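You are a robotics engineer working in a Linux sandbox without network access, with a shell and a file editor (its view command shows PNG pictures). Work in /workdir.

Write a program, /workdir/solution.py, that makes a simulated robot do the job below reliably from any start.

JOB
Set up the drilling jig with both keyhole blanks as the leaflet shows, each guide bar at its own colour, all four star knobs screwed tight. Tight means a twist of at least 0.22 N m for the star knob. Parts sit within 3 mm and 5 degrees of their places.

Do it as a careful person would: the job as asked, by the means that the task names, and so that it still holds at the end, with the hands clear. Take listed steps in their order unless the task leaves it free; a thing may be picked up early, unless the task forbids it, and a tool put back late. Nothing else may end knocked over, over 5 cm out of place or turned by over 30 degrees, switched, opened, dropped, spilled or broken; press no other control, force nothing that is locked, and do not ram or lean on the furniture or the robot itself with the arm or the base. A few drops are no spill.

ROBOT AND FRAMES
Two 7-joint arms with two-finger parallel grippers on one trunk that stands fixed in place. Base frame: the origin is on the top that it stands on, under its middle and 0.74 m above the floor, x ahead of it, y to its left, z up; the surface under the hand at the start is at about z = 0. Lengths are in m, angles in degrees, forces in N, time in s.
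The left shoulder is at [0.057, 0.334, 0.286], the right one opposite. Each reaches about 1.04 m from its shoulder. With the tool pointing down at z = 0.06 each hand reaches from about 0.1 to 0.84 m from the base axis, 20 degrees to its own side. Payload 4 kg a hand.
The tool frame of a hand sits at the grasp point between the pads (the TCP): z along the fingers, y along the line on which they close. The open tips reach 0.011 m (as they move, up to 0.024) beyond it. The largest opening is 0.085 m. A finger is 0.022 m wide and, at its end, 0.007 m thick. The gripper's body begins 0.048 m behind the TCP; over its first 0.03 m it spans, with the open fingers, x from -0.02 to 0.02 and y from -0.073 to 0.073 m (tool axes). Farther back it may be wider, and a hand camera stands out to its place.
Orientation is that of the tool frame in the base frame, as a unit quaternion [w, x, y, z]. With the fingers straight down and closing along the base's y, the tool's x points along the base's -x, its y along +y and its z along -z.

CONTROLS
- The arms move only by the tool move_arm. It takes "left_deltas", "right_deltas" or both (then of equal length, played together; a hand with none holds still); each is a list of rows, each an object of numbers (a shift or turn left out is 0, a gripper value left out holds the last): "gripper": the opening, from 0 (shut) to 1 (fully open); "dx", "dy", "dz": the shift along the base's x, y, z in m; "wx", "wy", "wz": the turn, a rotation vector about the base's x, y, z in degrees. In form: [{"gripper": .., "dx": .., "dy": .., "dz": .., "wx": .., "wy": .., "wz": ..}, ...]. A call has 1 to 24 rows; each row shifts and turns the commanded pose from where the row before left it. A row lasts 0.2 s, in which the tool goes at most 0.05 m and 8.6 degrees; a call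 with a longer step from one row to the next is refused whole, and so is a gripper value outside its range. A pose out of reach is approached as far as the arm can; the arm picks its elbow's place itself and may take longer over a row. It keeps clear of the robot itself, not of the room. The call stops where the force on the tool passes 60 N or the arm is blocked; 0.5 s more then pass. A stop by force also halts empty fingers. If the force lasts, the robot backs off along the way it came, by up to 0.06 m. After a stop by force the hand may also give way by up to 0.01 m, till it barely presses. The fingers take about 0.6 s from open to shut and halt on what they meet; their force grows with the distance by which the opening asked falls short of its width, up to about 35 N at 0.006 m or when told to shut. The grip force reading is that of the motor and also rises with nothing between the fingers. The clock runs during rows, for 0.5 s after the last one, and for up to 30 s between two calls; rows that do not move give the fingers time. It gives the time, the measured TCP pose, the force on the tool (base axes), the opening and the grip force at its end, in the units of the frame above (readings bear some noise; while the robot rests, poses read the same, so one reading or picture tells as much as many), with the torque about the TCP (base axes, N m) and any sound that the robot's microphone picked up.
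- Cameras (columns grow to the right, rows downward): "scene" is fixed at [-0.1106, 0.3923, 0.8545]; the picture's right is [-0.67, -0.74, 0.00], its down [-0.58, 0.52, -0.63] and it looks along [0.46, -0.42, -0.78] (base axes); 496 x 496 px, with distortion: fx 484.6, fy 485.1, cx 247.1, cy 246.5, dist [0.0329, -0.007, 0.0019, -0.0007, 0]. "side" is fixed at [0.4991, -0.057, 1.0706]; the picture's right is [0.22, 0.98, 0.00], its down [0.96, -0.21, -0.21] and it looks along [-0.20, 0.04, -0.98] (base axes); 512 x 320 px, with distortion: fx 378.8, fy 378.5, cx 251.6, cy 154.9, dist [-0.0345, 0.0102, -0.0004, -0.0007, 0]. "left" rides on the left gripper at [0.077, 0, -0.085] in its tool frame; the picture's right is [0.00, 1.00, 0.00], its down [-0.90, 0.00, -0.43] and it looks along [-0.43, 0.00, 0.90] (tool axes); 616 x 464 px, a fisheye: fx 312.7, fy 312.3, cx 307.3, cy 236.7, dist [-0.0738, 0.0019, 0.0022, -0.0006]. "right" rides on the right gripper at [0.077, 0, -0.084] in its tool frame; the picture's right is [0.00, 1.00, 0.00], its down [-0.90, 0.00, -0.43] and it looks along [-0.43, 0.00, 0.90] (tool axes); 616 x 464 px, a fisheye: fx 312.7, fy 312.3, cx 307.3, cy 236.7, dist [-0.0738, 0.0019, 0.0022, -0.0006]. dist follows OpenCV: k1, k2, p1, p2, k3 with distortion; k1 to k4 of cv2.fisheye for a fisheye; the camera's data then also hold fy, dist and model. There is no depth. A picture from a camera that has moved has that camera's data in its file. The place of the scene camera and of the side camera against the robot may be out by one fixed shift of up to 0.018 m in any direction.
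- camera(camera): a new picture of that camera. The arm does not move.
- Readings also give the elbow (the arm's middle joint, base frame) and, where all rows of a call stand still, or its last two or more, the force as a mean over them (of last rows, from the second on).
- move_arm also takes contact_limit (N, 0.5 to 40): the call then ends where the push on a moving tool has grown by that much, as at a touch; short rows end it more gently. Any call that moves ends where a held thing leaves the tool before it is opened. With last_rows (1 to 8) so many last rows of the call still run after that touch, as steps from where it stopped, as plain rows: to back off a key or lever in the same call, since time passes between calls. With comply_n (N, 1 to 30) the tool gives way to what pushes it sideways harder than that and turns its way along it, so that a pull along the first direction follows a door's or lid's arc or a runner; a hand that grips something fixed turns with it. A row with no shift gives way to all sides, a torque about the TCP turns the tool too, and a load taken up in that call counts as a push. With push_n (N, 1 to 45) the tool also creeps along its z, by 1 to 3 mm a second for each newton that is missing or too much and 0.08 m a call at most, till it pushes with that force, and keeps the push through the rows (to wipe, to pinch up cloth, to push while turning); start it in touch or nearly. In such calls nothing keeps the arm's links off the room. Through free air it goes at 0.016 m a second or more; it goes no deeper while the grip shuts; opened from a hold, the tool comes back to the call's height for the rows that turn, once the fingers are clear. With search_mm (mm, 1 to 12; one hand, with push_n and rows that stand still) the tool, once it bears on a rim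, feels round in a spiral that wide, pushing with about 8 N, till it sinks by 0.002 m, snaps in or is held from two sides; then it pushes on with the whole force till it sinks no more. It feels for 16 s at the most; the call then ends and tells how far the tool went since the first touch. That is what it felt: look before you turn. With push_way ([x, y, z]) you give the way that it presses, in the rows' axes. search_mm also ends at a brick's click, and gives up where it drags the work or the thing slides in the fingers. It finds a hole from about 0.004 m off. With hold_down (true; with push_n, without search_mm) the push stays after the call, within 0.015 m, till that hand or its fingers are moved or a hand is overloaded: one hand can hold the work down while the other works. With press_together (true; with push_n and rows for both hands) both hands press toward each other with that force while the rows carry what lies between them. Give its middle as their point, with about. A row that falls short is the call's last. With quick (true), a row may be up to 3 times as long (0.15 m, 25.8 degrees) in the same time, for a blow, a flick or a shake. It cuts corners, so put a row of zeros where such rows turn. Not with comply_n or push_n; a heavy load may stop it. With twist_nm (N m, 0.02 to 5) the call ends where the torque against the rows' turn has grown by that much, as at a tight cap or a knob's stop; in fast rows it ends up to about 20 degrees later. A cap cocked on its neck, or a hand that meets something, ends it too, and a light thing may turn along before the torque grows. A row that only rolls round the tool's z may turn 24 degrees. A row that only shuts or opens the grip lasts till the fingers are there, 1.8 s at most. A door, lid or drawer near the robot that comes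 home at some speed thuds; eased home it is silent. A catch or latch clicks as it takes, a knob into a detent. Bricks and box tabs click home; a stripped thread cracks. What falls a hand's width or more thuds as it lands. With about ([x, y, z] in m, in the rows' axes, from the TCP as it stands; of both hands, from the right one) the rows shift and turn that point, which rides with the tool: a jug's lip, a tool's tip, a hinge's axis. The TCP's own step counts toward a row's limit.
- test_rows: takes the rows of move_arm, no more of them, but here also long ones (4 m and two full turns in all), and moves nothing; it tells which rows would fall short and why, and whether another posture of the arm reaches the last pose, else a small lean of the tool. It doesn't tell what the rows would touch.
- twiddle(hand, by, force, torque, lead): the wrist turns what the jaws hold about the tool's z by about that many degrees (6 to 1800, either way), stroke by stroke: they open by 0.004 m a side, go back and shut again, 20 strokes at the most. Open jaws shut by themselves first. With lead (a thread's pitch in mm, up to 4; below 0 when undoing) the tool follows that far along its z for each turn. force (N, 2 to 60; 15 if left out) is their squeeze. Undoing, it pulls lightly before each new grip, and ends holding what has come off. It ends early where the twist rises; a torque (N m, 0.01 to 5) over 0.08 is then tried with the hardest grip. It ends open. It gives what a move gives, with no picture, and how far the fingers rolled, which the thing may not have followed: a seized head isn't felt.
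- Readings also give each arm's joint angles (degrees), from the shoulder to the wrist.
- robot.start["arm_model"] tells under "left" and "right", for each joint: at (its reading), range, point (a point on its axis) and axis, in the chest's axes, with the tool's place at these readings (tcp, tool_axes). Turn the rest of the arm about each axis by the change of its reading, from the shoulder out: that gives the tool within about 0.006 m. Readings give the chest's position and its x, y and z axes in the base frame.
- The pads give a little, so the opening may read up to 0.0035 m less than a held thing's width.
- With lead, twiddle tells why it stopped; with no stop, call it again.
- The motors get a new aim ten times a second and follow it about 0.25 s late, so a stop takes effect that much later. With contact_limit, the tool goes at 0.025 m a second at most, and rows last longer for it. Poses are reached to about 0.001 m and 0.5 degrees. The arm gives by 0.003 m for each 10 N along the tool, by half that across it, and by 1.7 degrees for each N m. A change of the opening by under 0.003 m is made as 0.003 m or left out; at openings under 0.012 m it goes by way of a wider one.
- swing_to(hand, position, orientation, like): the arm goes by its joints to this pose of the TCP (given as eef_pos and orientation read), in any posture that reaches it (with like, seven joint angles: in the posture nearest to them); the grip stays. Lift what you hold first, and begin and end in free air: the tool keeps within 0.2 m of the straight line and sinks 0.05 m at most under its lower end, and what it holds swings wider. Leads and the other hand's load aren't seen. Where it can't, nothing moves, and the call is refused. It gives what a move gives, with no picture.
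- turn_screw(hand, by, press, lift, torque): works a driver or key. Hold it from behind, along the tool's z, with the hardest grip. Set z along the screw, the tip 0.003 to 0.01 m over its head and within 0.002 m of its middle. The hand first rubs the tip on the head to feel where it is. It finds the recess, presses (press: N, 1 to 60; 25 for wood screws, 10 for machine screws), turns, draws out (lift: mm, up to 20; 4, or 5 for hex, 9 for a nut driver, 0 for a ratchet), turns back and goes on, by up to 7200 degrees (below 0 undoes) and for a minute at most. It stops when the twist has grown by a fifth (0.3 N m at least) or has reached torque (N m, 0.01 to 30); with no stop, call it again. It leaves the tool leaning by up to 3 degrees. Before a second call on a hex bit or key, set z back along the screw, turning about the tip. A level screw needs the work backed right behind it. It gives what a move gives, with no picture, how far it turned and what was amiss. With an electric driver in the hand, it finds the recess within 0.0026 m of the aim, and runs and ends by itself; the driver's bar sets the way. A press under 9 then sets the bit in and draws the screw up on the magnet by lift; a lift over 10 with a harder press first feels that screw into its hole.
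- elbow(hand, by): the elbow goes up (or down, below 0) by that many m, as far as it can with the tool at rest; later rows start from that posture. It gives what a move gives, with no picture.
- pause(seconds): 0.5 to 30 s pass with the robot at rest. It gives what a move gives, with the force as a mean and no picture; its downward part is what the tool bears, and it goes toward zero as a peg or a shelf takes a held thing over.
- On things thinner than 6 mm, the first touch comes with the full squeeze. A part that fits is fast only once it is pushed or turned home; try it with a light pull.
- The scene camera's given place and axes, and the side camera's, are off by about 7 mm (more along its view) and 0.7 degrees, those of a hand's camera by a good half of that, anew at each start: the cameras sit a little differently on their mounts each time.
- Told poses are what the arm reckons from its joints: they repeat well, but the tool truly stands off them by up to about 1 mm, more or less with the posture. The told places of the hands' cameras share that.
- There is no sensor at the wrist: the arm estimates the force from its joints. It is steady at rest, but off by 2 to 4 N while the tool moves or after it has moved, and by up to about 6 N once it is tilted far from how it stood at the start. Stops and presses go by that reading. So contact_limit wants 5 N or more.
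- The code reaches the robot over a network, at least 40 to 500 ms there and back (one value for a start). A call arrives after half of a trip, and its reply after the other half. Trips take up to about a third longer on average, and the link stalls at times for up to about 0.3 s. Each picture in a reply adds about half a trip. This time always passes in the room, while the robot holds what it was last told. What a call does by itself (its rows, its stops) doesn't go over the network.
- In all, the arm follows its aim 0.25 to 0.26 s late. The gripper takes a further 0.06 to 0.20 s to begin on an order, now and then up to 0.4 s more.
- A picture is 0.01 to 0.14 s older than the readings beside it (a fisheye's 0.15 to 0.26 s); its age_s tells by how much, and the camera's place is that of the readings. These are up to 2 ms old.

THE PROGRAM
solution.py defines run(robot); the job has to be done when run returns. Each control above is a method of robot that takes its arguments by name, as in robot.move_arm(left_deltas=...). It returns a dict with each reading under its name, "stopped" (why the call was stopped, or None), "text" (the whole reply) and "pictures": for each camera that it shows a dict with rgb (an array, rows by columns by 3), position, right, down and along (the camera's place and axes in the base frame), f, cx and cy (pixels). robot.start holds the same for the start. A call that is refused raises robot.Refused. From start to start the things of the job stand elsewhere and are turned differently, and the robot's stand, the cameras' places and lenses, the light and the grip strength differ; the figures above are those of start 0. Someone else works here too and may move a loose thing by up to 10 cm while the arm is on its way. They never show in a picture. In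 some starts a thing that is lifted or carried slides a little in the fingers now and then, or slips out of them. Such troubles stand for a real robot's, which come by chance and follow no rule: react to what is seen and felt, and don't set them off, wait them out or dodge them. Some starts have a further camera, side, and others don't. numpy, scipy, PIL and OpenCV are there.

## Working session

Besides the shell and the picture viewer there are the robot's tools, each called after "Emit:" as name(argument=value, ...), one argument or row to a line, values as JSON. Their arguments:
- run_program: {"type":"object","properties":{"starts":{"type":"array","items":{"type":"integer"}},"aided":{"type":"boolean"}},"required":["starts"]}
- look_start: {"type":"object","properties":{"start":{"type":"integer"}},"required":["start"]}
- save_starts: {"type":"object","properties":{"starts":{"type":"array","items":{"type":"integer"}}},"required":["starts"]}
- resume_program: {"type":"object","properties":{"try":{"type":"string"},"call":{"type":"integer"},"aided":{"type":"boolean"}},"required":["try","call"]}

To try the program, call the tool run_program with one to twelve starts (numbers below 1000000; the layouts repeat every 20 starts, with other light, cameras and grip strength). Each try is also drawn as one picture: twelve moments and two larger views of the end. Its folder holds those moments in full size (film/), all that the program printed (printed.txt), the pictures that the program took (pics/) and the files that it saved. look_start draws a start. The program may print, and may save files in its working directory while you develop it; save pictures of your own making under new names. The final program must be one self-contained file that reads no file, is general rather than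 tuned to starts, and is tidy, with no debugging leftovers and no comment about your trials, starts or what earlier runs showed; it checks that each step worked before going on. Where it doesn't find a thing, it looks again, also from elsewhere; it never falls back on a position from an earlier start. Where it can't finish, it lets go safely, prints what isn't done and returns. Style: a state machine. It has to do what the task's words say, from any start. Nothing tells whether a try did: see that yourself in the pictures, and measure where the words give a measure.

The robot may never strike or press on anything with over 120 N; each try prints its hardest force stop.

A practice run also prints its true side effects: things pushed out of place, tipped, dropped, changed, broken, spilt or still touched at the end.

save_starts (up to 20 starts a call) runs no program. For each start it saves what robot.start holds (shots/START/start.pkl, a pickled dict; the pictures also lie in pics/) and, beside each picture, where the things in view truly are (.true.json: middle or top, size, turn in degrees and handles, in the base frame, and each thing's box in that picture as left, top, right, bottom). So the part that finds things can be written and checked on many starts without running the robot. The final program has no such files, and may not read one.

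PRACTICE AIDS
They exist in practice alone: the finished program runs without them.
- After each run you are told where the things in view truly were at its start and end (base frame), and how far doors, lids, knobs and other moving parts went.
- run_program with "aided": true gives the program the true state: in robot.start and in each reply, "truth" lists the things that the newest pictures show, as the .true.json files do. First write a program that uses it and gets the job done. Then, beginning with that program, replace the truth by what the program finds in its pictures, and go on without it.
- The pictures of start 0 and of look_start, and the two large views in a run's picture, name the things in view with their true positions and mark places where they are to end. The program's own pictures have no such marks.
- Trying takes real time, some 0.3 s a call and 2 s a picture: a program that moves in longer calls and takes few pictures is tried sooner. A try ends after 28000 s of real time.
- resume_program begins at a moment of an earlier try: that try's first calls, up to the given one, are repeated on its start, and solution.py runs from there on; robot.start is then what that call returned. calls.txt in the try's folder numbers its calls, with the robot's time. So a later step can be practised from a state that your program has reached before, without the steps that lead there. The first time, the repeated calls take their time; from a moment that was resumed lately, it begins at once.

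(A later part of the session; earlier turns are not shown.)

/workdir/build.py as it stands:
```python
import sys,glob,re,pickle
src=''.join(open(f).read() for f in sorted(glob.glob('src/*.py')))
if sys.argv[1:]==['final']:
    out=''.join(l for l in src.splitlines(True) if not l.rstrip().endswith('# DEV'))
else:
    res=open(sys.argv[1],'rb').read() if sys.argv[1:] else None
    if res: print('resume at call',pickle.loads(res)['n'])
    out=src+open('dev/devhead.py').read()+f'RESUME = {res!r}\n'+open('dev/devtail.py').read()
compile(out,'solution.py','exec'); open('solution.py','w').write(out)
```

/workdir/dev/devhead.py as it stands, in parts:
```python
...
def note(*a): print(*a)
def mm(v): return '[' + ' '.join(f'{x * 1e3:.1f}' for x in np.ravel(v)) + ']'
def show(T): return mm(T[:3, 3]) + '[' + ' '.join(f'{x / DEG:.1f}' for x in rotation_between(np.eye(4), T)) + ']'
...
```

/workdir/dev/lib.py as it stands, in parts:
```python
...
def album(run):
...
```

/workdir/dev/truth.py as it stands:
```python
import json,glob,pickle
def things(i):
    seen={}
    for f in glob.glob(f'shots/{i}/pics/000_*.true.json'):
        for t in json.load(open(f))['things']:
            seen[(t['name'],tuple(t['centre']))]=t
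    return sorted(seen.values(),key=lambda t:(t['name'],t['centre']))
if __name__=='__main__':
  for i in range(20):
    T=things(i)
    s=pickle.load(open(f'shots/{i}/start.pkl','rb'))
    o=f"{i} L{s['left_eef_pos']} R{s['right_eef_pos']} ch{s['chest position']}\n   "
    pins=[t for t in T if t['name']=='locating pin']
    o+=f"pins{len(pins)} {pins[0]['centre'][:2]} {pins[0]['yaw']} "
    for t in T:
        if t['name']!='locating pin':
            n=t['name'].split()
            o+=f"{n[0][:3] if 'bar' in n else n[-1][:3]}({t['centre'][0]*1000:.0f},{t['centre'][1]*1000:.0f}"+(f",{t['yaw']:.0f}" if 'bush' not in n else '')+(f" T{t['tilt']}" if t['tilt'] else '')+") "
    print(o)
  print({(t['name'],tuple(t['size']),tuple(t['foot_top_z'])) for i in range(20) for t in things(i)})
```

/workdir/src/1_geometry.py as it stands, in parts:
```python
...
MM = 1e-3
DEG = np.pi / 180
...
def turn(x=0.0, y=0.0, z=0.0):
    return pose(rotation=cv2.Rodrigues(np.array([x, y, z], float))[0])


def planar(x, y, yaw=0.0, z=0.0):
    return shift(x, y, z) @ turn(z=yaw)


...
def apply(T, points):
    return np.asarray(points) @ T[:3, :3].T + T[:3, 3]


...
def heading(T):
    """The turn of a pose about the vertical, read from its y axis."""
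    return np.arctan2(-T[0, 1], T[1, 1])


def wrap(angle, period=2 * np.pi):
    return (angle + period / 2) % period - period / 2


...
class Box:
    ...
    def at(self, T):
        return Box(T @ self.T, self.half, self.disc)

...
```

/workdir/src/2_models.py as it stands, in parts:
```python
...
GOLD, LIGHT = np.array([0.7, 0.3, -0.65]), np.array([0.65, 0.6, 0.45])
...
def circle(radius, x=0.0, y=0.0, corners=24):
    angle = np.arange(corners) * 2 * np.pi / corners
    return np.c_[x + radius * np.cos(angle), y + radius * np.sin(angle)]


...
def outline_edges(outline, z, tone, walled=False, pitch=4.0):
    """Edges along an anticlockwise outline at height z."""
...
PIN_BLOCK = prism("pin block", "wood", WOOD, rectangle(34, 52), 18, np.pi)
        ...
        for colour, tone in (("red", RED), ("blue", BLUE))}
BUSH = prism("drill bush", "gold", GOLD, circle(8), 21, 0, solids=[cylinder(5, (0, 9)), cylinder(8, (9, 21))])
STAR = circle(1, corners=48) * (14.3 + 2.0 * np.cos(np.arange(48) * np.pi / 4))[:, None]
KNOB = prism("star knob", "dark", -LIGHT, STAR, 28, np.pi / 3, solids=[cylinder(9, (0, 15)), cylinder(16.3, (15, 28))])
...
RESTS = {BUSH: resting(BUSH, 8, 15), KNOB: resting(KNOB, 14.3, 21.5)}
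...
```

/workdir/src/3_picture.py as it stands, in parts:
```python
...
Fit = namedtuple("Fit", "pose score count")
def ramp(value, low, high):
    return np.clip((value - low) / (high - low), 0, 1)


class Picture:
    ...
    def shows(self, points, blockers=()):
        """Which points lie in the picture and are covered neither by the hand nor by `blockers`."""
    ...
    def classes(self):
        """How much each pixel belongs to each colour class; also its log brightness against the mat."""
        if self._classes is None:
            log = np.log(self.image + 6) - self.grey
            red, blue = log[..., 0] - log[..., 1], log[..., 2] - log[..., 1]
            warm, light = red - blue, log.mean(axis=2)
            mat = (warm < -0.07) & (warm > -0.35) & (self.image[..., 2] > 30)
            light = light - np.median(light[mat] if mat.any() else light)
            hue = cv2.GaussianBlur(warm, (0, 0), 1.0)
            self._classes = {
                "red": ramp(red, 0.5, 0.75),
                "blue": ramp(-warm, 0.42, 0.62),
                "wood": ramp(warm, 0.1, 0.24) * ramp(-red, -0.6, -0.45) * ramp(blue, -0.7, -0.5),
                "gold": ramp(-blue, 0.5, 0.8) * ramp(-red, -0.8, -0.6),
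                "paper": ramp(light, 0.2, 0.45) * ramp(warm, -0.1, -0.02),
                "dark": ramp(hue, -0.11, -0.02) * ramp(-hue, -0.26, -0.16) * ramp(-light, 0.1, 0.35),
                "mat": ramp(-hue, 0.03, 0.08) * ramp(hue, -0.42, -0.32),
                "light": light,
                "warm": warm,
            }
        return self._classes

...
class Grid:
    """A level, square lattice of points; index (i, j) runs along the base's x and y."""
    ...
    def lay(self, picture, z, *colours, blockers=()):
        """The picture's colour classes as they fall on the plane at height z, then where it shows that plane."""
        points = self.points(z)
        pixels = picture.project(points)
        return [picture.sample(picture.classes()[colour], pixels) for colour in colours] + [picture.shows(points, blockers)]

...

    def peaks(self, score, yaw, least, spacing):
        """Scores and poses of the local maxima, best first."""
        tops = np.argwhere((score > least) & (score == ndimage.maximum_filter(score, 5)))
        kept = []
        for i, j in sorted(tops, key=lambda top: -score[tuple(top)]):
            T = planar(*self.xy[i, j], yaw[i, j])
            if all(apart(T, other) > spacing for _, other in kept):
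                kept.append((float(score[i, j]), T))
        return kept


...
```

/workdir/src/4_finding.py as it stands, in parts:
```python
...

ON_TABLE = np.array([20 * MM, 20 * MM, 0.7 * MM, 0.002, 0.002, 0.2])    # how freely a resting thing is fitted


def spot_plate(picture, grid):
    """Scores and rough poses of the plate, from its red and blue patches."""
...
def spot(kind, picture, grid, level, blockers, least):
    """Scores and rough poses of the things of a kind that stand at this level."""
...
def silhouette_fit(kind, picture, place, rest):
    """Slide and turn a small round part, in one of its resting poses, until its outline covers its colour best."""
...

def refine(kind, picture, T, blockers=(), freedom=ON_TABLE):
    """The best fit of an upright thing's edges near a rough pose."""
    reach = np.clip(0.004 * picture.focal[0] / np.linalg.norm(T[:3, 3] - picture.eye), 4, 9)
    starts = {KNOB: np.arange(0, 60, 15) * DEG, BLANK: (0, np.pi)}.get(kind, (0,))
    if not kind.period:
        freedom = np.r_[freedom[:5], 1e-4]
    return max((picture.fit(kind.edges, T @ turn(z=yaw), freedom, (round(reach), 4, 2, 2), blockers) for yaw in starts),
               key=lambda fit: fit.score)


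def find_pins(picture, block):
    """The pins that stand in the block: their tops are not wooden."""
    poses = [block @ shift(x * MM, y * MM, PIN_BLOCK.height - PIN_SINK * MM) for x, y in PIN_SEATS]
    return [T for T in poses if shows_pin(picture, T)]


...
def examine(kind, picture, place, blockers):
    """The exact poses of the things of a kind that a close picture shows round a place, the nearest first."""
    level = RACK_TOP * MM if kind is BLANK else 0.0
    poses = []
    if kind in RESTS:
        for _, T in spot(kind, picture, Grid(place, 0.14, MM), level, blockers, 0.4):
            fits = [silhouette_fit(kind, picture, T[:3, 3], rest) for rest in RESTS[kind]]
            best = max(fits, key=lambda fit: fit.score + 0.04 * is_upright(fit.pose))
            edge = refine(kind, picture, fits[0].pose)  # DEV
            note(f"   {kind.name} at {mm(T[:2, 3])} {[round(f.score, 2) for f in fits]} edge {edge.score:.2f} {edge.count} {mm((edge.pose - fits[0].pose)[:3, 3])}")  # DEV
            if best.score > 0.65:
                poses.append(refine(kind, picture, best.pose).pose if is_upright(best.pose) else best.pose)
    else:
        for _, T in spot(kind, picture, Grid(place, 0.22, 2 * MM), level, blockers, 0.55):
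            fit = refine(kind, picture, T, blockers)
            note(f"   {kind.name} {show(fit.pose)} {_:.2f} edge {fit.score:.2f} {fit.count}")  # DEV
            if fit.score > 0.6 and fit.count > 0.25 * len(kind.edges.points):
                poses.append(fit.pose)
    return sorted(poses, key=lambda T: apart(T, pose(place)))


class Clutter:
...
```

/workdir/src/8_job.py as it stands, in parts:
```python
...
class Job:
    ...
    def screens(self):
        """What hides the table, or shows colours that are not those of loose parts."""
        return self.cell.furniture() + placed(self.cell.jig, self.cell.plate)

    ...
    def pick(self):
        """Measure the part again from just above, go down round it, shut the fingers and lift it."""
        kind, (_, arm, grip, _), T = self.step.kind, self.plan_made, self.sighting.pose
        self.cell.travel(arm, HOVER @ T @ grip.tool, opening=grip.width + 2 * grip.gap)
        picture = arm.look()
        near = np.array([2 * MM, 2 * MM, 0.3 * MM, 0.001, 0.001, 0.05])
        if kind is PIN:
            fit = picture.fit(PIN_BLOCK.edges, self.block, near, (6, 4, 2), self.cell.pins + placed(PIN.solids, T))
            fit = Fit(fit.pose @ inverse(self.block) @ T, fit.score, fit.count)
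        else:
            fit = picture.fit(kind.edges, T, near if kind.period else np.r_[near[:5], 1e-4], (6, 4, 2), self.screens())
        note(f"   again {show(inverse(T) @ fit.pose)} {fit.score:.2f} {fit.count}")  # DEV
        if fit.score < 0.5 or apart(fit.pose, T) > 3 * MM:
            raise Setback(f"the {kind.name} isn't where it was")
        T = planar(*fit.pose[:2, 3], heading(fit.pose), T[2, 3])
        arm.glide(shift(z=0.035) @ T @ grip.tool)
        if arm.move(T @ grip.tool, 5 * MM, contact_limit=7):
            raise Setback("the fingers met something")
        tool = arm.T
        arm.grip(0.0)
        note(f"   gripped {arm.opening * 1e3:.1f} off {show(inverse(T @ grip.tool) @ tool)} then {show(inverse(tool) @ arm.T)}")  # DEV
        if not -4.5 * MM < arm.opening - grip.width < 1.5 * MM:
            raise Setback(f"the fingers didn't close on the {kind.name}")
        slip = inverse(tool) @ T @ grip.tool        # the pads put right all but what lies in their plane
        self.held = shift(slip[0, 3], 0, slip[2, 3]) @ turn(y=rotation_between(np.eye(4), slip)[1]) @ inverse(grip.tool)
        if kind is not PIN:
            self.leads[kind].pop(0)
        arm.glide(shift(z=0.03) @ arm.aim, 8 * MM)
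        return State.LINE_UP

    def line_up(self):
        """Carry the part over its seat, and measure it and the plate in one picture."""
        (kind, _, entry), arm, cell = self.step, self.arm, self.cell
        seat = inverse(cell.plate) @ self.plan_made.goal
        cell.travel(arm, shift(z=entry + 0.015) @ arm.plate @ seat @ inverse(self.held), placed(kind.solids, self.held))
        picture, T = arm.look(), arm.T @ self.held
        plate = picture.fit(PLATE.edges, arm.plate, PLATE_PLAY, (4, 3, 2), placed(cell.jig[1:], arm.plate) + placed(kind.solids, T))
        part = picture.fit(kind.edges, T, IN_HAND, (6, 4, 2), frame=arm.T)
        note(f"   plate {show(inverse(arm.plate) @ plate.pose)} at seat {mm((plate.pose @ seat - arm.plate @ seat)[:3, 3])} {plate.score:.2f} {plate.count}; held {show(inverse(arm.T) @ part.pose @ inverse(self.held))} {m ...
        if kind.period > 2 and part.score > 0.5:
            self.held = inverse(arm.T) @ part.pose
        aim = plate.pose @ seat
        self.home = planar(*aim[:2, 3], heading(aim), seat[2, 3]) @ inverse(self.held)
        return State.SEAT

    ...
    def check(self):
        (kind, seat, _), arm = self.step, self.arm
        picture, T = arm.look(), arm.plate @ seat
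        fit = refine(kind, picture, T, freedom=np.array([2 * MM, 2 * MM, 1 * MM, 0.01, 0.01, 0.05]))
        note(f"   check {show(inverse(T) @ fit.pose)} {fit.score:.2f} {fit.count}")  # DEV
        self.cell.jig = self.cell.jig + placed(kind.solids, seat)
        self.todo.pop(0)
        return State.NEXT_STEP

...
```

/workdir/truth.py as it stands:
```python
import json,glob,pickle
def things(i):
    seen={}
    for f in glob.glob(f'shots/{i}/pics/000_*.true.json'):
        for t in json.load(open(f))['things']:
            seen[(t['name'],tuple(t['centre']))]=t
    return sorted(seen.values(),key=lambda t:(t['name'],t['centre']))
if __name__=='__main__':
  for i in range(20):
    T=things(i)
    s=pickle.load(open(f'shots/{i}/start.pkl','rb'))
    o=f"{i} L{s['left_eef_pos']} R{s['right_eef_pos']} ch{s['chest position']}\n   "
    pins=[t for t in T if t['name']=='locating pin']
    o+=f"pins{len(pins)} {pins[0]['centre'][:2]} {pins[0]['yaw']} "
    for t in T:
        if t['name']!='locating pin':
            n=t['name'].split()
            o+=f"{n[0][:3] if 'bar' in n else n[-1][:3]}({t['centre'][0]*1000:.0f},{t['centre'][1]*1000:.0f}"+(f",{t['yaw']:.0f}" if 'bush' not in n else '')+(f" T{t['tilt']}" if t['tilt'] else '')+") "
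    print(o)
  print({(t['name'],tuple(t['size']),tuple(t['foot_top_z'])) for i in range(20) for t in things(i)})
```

View /tmp/a.png

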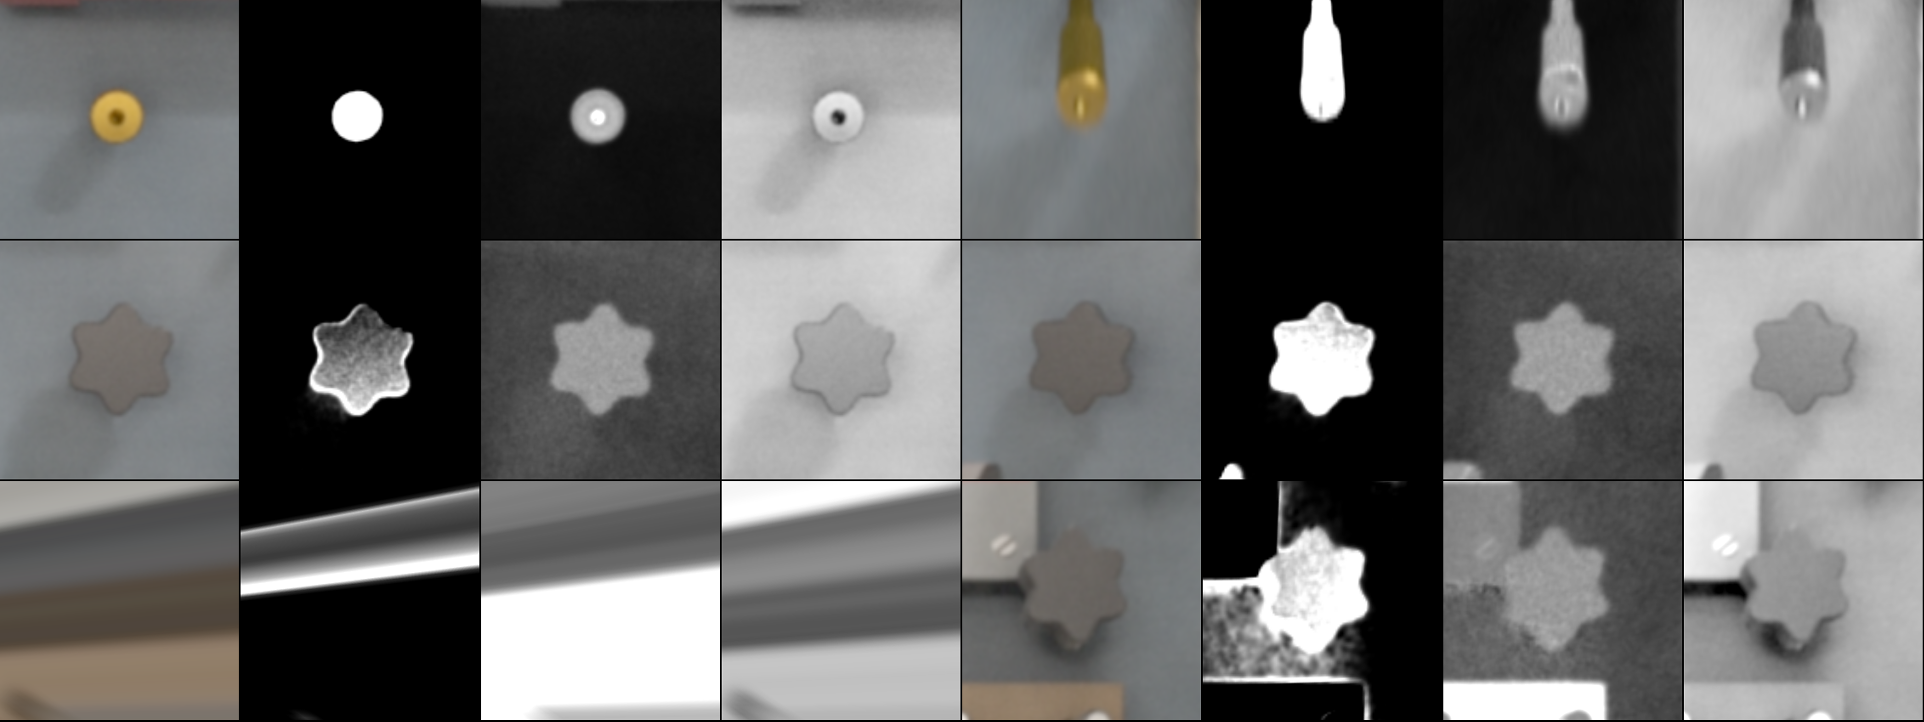

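```bash
cd /workdir && python3 - <<'EOF'
def sub(f,a,b,n=1):
    s=open(f).read(); assert a in s,(f,a); open(f,'w').write(s.replace(a,b,n))
sub('src/3_picture.py','ramp(-light, 0.1, 0.35)','ramp(-light, -0.2, 0.1)')
sub('src/3_picture.py','ramp(hue, -0.11, -0.02)','ramp(hue, -0.09, 0.0)')
sub('src/3_picture.py','''    def peaks(self''','''    def trace(self, picture, z, outline, yaws, blockers=()):
        """Like match, by how well the picture's edges run along an outline, whichever of their sides is the lighter."""
        light, warm, seen = self.lay(picture, z, "light", "warm", blockers=blockers)
        blur = 0.9 * np.linalg.norm(self.points(z).mean(axis=(0, 1)) - picture.eye) / picture.focal[0] / self.pitch
        slopes = [(ndimage.gaussian_filter(layer, blur, order=(1, 0)) + 1j * ndimage.gaussian_filter(layer, blur, order=(0, 1)))
                  * blur for layer in (light, warm)]
        field = sum(slope ** 2 for slope in slopes) / (sum(np.abs(slope) ** 2 for slope in slopes) + 0.02 ** 2) * seen
        edges, count = outline_edges(outline, 0, LIGHT, pitch=0.25), int(np.abs(outline).max() * 1.2 * MM / self.pitch) + 2
        scores = []
        for yaw in yaws:
            points, normals = apply(turn(z=yaw), edges.points), apply(turn(z=yaw), edges.normals)
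            kernel = np.zeros((2 * count + 1,) * 2, complex)
            np.add.at(kernel, tuple(np.round(points[:, :2] / self.pitch).astype(int).T + count),
                      (normals[:, 0] + 1j * normals[:, 1]) ** 2 / len(points))
            scores.append(sum(cv2.filter2D(part(field), -1, part(kernel)) for part in (np.real, np.imag)))
        return np.max(scores, axis=0), yaws[np.argmax(scores, axis=0)]

    def peaks(self''')
sub('src/2_models.py','GOLD, circle(8), 21','GOLD, circle(7.7), 21')
EOF
cat > dev/t10.py <<'EOF'
import sys;sys.path.insert(0,'dev')
from lib import *
K={'008_start0':[(474,-184),(443,195),(420,110),(457,-426)],'009_start1':[(383,236),(404,-83),(408,-156),(454,413)],'009_start3':[(417,314),(511,-93),(482,398),(596,-240)],'009_start5':[(450,300),(461,-91),(542,360),(573,-225)]}
for r in K:
    pl,al=album(r); i=int(r.split('start')[1])
    for kind,C in ((KNOB,np.array(K[r])*MM),(BUSH,[t['centre'][:2] for t in truth.things(i) if 'bush' in t['name']])):
      for c in C:
        o=f'{r} {kind.name[:5]} {mm(c)}: '
        for p in al:
            v=np.r_[c,kind.height]-p.eye
            if np.hypot(*v[:2])/-v[2]>0.62 or not p.shows(np.array([np.r_[c,kind.height]]))[0]: continue
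            g=Grid(c,0.045,0.5*MM); P=g.peaks(*g.trace(p,kind.height,kind.outline,np.arange(0,kind.period or 1e-3,5*DEG)),0.05,0.006)
            o+=f'{mm(P[0][1][:2,3]-c)} {heading(P[0][1])/DEG:.0f} {P[0][0]:.2f}/{P[1][0] if len(P)>1 else 0:.2f}; '
        print(o)
EOF
python3 dev/t10.py
```

```text
008_start0 star  [474.0 -184.0]: [0.5 0.0] 55 0.72/0.30; 
008_start0 star  [443.0 195.0]: [3.0 -6.0] 50 0.71/0.41; 
008_start0 star  [420.0 110.0]: [-1.0 1.5] 5 0.63/0.37; [-2.0 1.0] 5 0.67/0.34; [-2.0 -0.5] 5 0.60/0.35; 
008_start0 star  [457.0 -426.0]: [11.5 -1.0] 5 0.71/0.36; 
008_start0 drill [304.0 -213.0]: [1.5 1.0] -0 0.95/0.42; [-0.5 -0.5] -0 0.90/0.89; 
008_start0 drill [414.0 299.0]: [-0.5 0.5] -0 0.97/0.46; 
008_start0 drill [437.0 -312.0]: [-2.0 -1.0] -0 0.96/0.40; 
008_start0 drill [561.0 -274.0]: [-3.0 -1.0] -0 0.90/0.38; 
009_start1 star  [383.0 236.0]: [0.5 3.5] 25 0.73/0.34; [1.0 -1.5] 25 0.71/0.30; 
009_start1 star  [404.0 -83.0]: [1.5 0.5] 35 0.61/0.28; 
009_start1 star  [408.0 -156.0]: [4.0 2.0] 50 0.67/0.34; 
009_start1 star  [454.0 413.0]: [1.5 -1.0] 10 0.62/0.48; 
009_start1 drill [132.0 -3.0]: [0.0 -0.0] -0 0.96/0.23; [-0.5 1.0] -0 0.96/0.26; [-1.0 -3.5] -0 0.92/0.35; 
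009_start1 drill [374.0 81.0]: [-1.5 -2.5] -0 0.92/0.51; [-1.5 -1.0] -0 0.92/0.52; [0.0 -1.0] -0 0.96/0.57; [-1.0 -1.0] -0 0.94/0.52; [-1.0 -2.0] -0 0.87/0.48; [-1.0 -0.5] -0 0.85/0.59; 
009_start1 drill [380.0 131.0]: [-1.0 -3.0] -0 0.84/0.49; [-2.0 -2.0] -0 0.90/0.45; [0.0 -1.5] -0 0.95/0.49; [-1.0 -1.5] -0 0.93/0.48; 
009_start1 drill [416.0 321.0]: [-2.0 -0.5] -0 0.87/0.18; [0.0 -1.0] -0 0.97/0.20; [-0.5 -3.0] -0 0.87/0.20; 
009_start3 star  [417.0 314.0]: [1.5 8.5] 35 0.65/0.33; 
009_start3 star  [511.0 -93.0]: [-0.5 -3.0] 35 0.57/0.28; 
009_start3 star  [482.0 398.0]: [1.0 -2.0] 40 0.80/0.37; [0.0 -2.0] 40 0.69/0.42; 
009_start3 star  [596.0 -240.0]: [1.0 2.0] 5 0.71/0.38; 
009_start3 drill [439.0 -134.0]: [0.5 -1.0] -0 0.91/0.66; 
009_start3 drill [439.0 111.0]: [1.5 2.0] -0 0.63/0.60; [0.5 -4.0] -0 0.64/0.53; [3.5 0.0] -0 0.67/0.52; [2.5 -5.0] -0 0.61/0.56; [5.5 -7.0] -0 0.64/0.50; 
009_start3 drill [440.0 -55.0]: [0.0 -0.5] -0 0.97/0.60; 
009_start3 drill [504.0 -150.0]: [0.0 -2.5] -0 0.89/0.60; 
009_start5 star  [450.0 300.0]: [2.5 -0.5] 40 0.76/0.35; 
009_start5 star  [461.0 -91.0]: [-1.0 -0.5] 30 0.55/0.22; 
009_start5 star  [542.0 360.0]: [4.5 2.5] 50 0.71/0.46; 
009_start5 star  [573.0 -225.0]: [-0.5 1.5] 15 0.65/0.41; 
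009_start5 drill [138.0 -4.0]: [0.5 -0.0] -0 0.96/0.29; 
009_start5 drill [424.0 191.0]: [0.5 -0.5] -0 0.92/0.42; [0.5 -1.5] -0 0.91/0.45; [3.0 -1.0] -0 0.97/0.63; [0.0 -0.5] -0 0.94/0.44; 
009_start5 drill [440.0 -192.0]: [0.5 -0.5] -0 0.95/0.31; 
009_start5 drill [440.0 349.0]: [1.5 -2.0] -0 0.91/0.40; 
```

```bash
cd /workdir && python3 - <<'EOF'
def sub(f,a,b,n=1):
    s=open(f).read(); assert a in s,(f,a); open(f,'w').write(s.replace(a,b,n))
s=open('src/4_finding.py').read()
a=s.index('def refine('); b=s.index('def find_pins')
s=s[:a]+'''def traced(kind, picture, T, within):
    """The pose near T at which the top of a small upright part follows the picture's edges best."""
    grid = Grid(T[:3, 3], within + 0.022, 0.4 * MM)
    score, yaw = grid.trace(picture, T[2, 3] + kind.height, kind.outline, np.arange(0, kind.period or DEG, 2.5 * DEG))
    score[np.linalg.norm(grid.xy - T[:2, 3], axis=2) > within] = 0
    top = np.unravel_index(score.argmax(), score.shape)
    weight = np.maximum(score - 0.85 * score[top], 0) * (np.linalg.norm(grid.xy - grid.xy[top], axis=2) < 2 * MM) + 1e-12
    x, y = np.tensordot(weight, grid.xy, 2) / weight.sum()
    spin = wrap(yaw[top] - heading(T), kind.period) if kind.period else 0.0
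    return Fit(planar(x, y, heading(T) + spin, T[2, 3]), score[top], len(kind.outline))


def measure(kind, picture, T, within, blockers=()):
    """The exact pose of an upright thing that rests at most about `within` from T."""
    if kind is KNOB:
        return traced(kind, picture, T, within)
    reach = round(np.clip(within * picture.focal[0] / np.linalg.norm(T[:3, 3] - picture.eye), 4, 9))
    spread = [within, within, 0.6 * MM if kind.period else 0.05 * MM, 0.002, 0.002, 0.1 if kind.period else 1e-4]
    return picture.fit(kind.edges, T, spread, (reach, 4, 2, 2), blockers)


'''+s[b:]
a=s.index('    if kind in RESTS:'); b=s.index('    return sorted(poses')
s=s[:a]+'''    if kind in RESTS:
        for _, T in spot(kind, picture, Grid(place, 0.14, MM), level, blockers, 0.35):
            top = traced(kind, picture, T, 8 * MM)
            side = silhouette_fit(kind, picture, T[:3, 3], RESTS[kind][1])
            note(f"   {kind.name} at {mm(T[:2, 3])} {_:.2f} top {top.score:.2f} side {side.score:.2f}")  # DEV
            if top.score > (0.55 if kind is KNOB else 0.75):
                poses.append(measure(kind, picture, top.pose, 2 * MM).pose)
            elif side.score > 0.7:
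                poses.append(side.pose)
    else:
        for _, T in spot(kind, picture, Grid(place, 0.22, 2 * MM), level, blockers, 0.55):
            fit = max((measure(kind, picture, T @ turn(z=yaw), 6 * MM, blockers) for yaw in (0, np.pi)),
                      key=lambda fit: fit.score)
            note(f"   {kind.name} {show(fit.pose)} {_:.2f} edge {fit.score:.2f} {fit.count}")  # DEV
            if fit.score > 0.6 and fit.count > 0.25 * len(kind.edges.points):
                poses.append(fit.pose)
'''+s[b:]
s=s.replace("ON_TABLE = np.array([20 * MM, 20 * MM, 0.7 * MM, 0.002, 0.002, 0.2])    # how freely a resting thing is fitted\n\n\n","")
open('src/4_finding.py','w').write(s)
sub('src/8_job.py','''        near = np.array([2 * MM, 2 * MM, 0.3 * MM, 0.001, 0.001, 0.05])
''','')
sub('src/8_job.py','picture.fit(PIN_BLOCK.edges, self.block, near, (6, 4, 2), self.cell.pins','measure(PIN_BLOCK, picture, self.block, 3 * MM, self.cell.pins')
sub('src/8_job.py','picture.fit(kind.edges, T, near if kind.period else np.r_[near[:5], 1e-4], (6, 4, 2), self.screens())','measure(kind, picture, T, 3 * MM, self.screens())')
sub('src/8_job.py','refine(kind, picture, T, freedom=np.array([2 * MM, 2 * MM, 1 * MM, 0.01, 0.01, 0.05]))','measure(kind, picture, T, 3 * MM)')
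sub('src/8_job.py','''        if kind.period > 2 and''','''        if kind is KNOB: q = traced(kind, picture, T, 4 * MM); note('   traced', mm((q.pose - T)[:3, 3]), q.score)  # DEV
        if kind.period > 2 and''')
EOF
python3 build.py
```

```text
(no output)
```

Emit:
run_program(
  starts=[0],
)

```text
start 0: the program ran to its end; ended at 329 s after 205 calls; force stops 0; side effects: slat basket leaflet was pushed out of place; slat basket leaflet is still touched; picture: runs/010_start0/film.png
truly, at the start (base frame, m): locating pin middle [0.462, 0.111, 0.028], turned -90.0 degrees; locating pin middle [0.462, 0.075, 0.028], turned -90.0 degrees; locating pin middle [0.462, 0.039, 0.028], turned -90.0 degrees; locating pin middle [0.498, 0.111, 0.028], turned -90.0 degrees; locating pin middle [0.498, 0.075, 0.028], turned -90.0 degrees; locating pin middle [0.498, 0.039, 0.028], turned -90.0 degrees; backing strip middle [0.209, -0.243, 0.005], turned 91.0 degrees; keyhole blank middle [0.3, 0.183, 0.023], turned -90.0 degrees; blue guide bar middle [0.342, -0.25, 0.014], turned -90.0 degrees; drill bush middle [0.414, 0.299, 0.011], turned -158.0 degrees; drill bush middle [0.437, -0.312, 0.011], turned 65.0 degrees; backing strip middle [0.27, -0.265, 0.005], turned -89.0 degrees; keyhole blank middle [0.3, 0.307, 0.023], turned 90.0 degrees; red guide bar middle [0.39, -0.255, 0.014], turned -90.0 degrees; drill bush middle [0.304, -0.213, 0.011], turned -100.0 degrees; drill bush middle [0.561, -0.274, 0.011], turned 125.0 degrees
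truly, at the end (base frame, m): locating pin middle [0.462, 0.111, 0.028], turned -90.0 degrees; locating pin middle [0.386, -0.01, 0.028], turned -104.0 degrees; locating pin middle [0.386, 0.047, 0.028], turned -90.0 degrees; locating pin middle [0.498, 0.111, 0.028], turned -90.0 degrees; locating pin middle [0.244, 0.035, 0.028], turned -120.0 degrees; locating pin middle [0.386, -0.067, 0.028], turned -106.0 degrees; backing strip middle [0.209, -0.243, 0.005], turned 91.0 degrees; keyhole blank middle [0.3, 0.183, 0.023], turned -90.0 degrees; blue guide bar middle [0.342, -0.25, 0.014], turned -90.0 degrees; drill bush middle [0.414, 0.299, 0.011], turned -158.0 degrees; drill bush middle [0.437, -0.312, 0.011], turned 65.0 degrees; backing strip middle [0.27, -0.265, 0.005], turned -89.0 degrees; keyhole blank middle [0.3, 0.307, 0.023], turned 90.0 degrees; red guide bar middle [0.39, -0.255, 0.014], turned -90.0 degrees; drill bush middle [0.304, -0.213, 0.011], turned -100.0 degrees; drill bush middle [0.561, -0.274, 0.011], turned 125.0 degrees
 -0.1][-0.2 -0.0 0.2] then [-0.0 -0.1 -0.0][0.0 0.0 0.0]
   plate [0.0 -1.0 -0.5][0.0 -0.1 0.1] at seat [0.0 -0.8 -0.5] 0.84 289; held [0.0 -0.0 0.0][-0.0 -0.0 0.0] [0.0 0.0 0.0] 0.00 6
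   down ][0.2 0.3 0.2] [0.2 -0.2 -0.5] F [0.3 0.3 4.8] False
   check [0.7 0.2 -0.0][-0.0 0.0 -0.0] 0.50 12
== 2 locating pin call 121
   pin block [479.8 75.9 -0.3][-0.0 -0.0 0.2] 0.69 edge 1.00 59
   pin block [485.9 -67.2 -0.1][0.0 0.0 0.2] 0.60 edge 0.52 69
   star knob at [417.9 103.0] 0.41 top 0.40 side 0.61
   plan left cost 0.0 grip [0.0 0.0 52.1][-0.0 -0.0 -105.0]
   again [0.4 -0.5 0.2][-0.0 -0.0 -0.0] 0.96 56
   gripped 7.9 off [-0.2 0.3 0.3][0.1 -0.1 -0.3] then [-0.0 0.2 -0.0][0.0 0.0 0.0]
   plate [-0.6 -0.8 -0.5][0.0 -0.1 0.1] at seat [-0.5 -0.7 -0.4] 0.97 254; held [-0.0 -0.0 -0.0][0.0 -0.0 -0.0] [0.0 0.0 0.0] 0.00 6
   down -0.1 0.1 -0.0] [0.2 -0.1 -0.3] F [-0.9 -0.5  1.9] True
   check [-0.1 -0.1 -0.0][-0.0 0.0 -0.0] 0.75 12
== 3 locating pin call 145
   pin block [479.8 75.9 -0.3][-0.0 0.0 0.3] 0.70 edge 0.97 59
   pin block [483.7 -68.4 0.2][0.0 0.0 174.6] 0.60 edge 0.22 69
   star knob at [417.8 103.0] 0.42 top 0.39 side 0.59
   plan left cost 0.0 grip [0.0 0.0 52.1][-0.0 -0.0 -90.0]
   again [0.5 -0.7 -0.3][0.0 -0.0 0.0] 0.98 53
   gripped 7.9 off [-0.3 0.0 0.2][0.1 -0.2 0.1] then [-0.1 -0.0 0.0][0.0 0.0 0.0]
   plate [0.1 0.1 0.0][0.0 -0.1 -0.0] at seat [0.1 0.1 -0.0] 0.88 260; held [0.0 -0.0 0.0][-0.0 0.0 -0.0] [0.0 0.0 0.0] 0.00 8
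   down ][0.1 0.2 0.1] [-0.2 -0.8 -0.6] F [-1.4  1.1  5.3] False
   check [0.1 1.1 -0.0][-0.0 -0.0 -0.0] 0.67 12
== 4 locating pin call 169
   pin block [479.6 76.0 -0.5][0.0 0.0 0.2] 0.71 edge 1.00 59
   pin block [485.9 -66.9 -0.1][0.0 -0.0 0.4] 0.60 edge 0.52 69
   pin block [480.1 77.1 0.0][0.0 0.0 0.2] 0.68 edge 0.93 43
   pin block [479.8 75.6 -0.5][-0.0 0.0 0.2] 0.73 edge 0.98 60
   pin block [483.7 -69.2 -0.0][0.0 -0.0 174.1] 0.60 edge 0.23 69
   pin block [346.7 299.7 -0.1][0.0 -0.0 -4.7] 0.56 edge 0.37 60
looking from elsewhere: stopped on the way: stopped (right hand): the arm was blocked (hand on something outside); the commanded pose is now the measured one
looking from elsewhere: stopped on the way: stopped (right hand): the arm was blocked (hand on something outside); the commanded pose is now the measured one
looking from elsewhere: stopped on the way: stopped (right hand): the arm was blocked (hand on something outside); the commanded pose is now the measured one
FIND: no hand can look there
left 16 cpu 31
```

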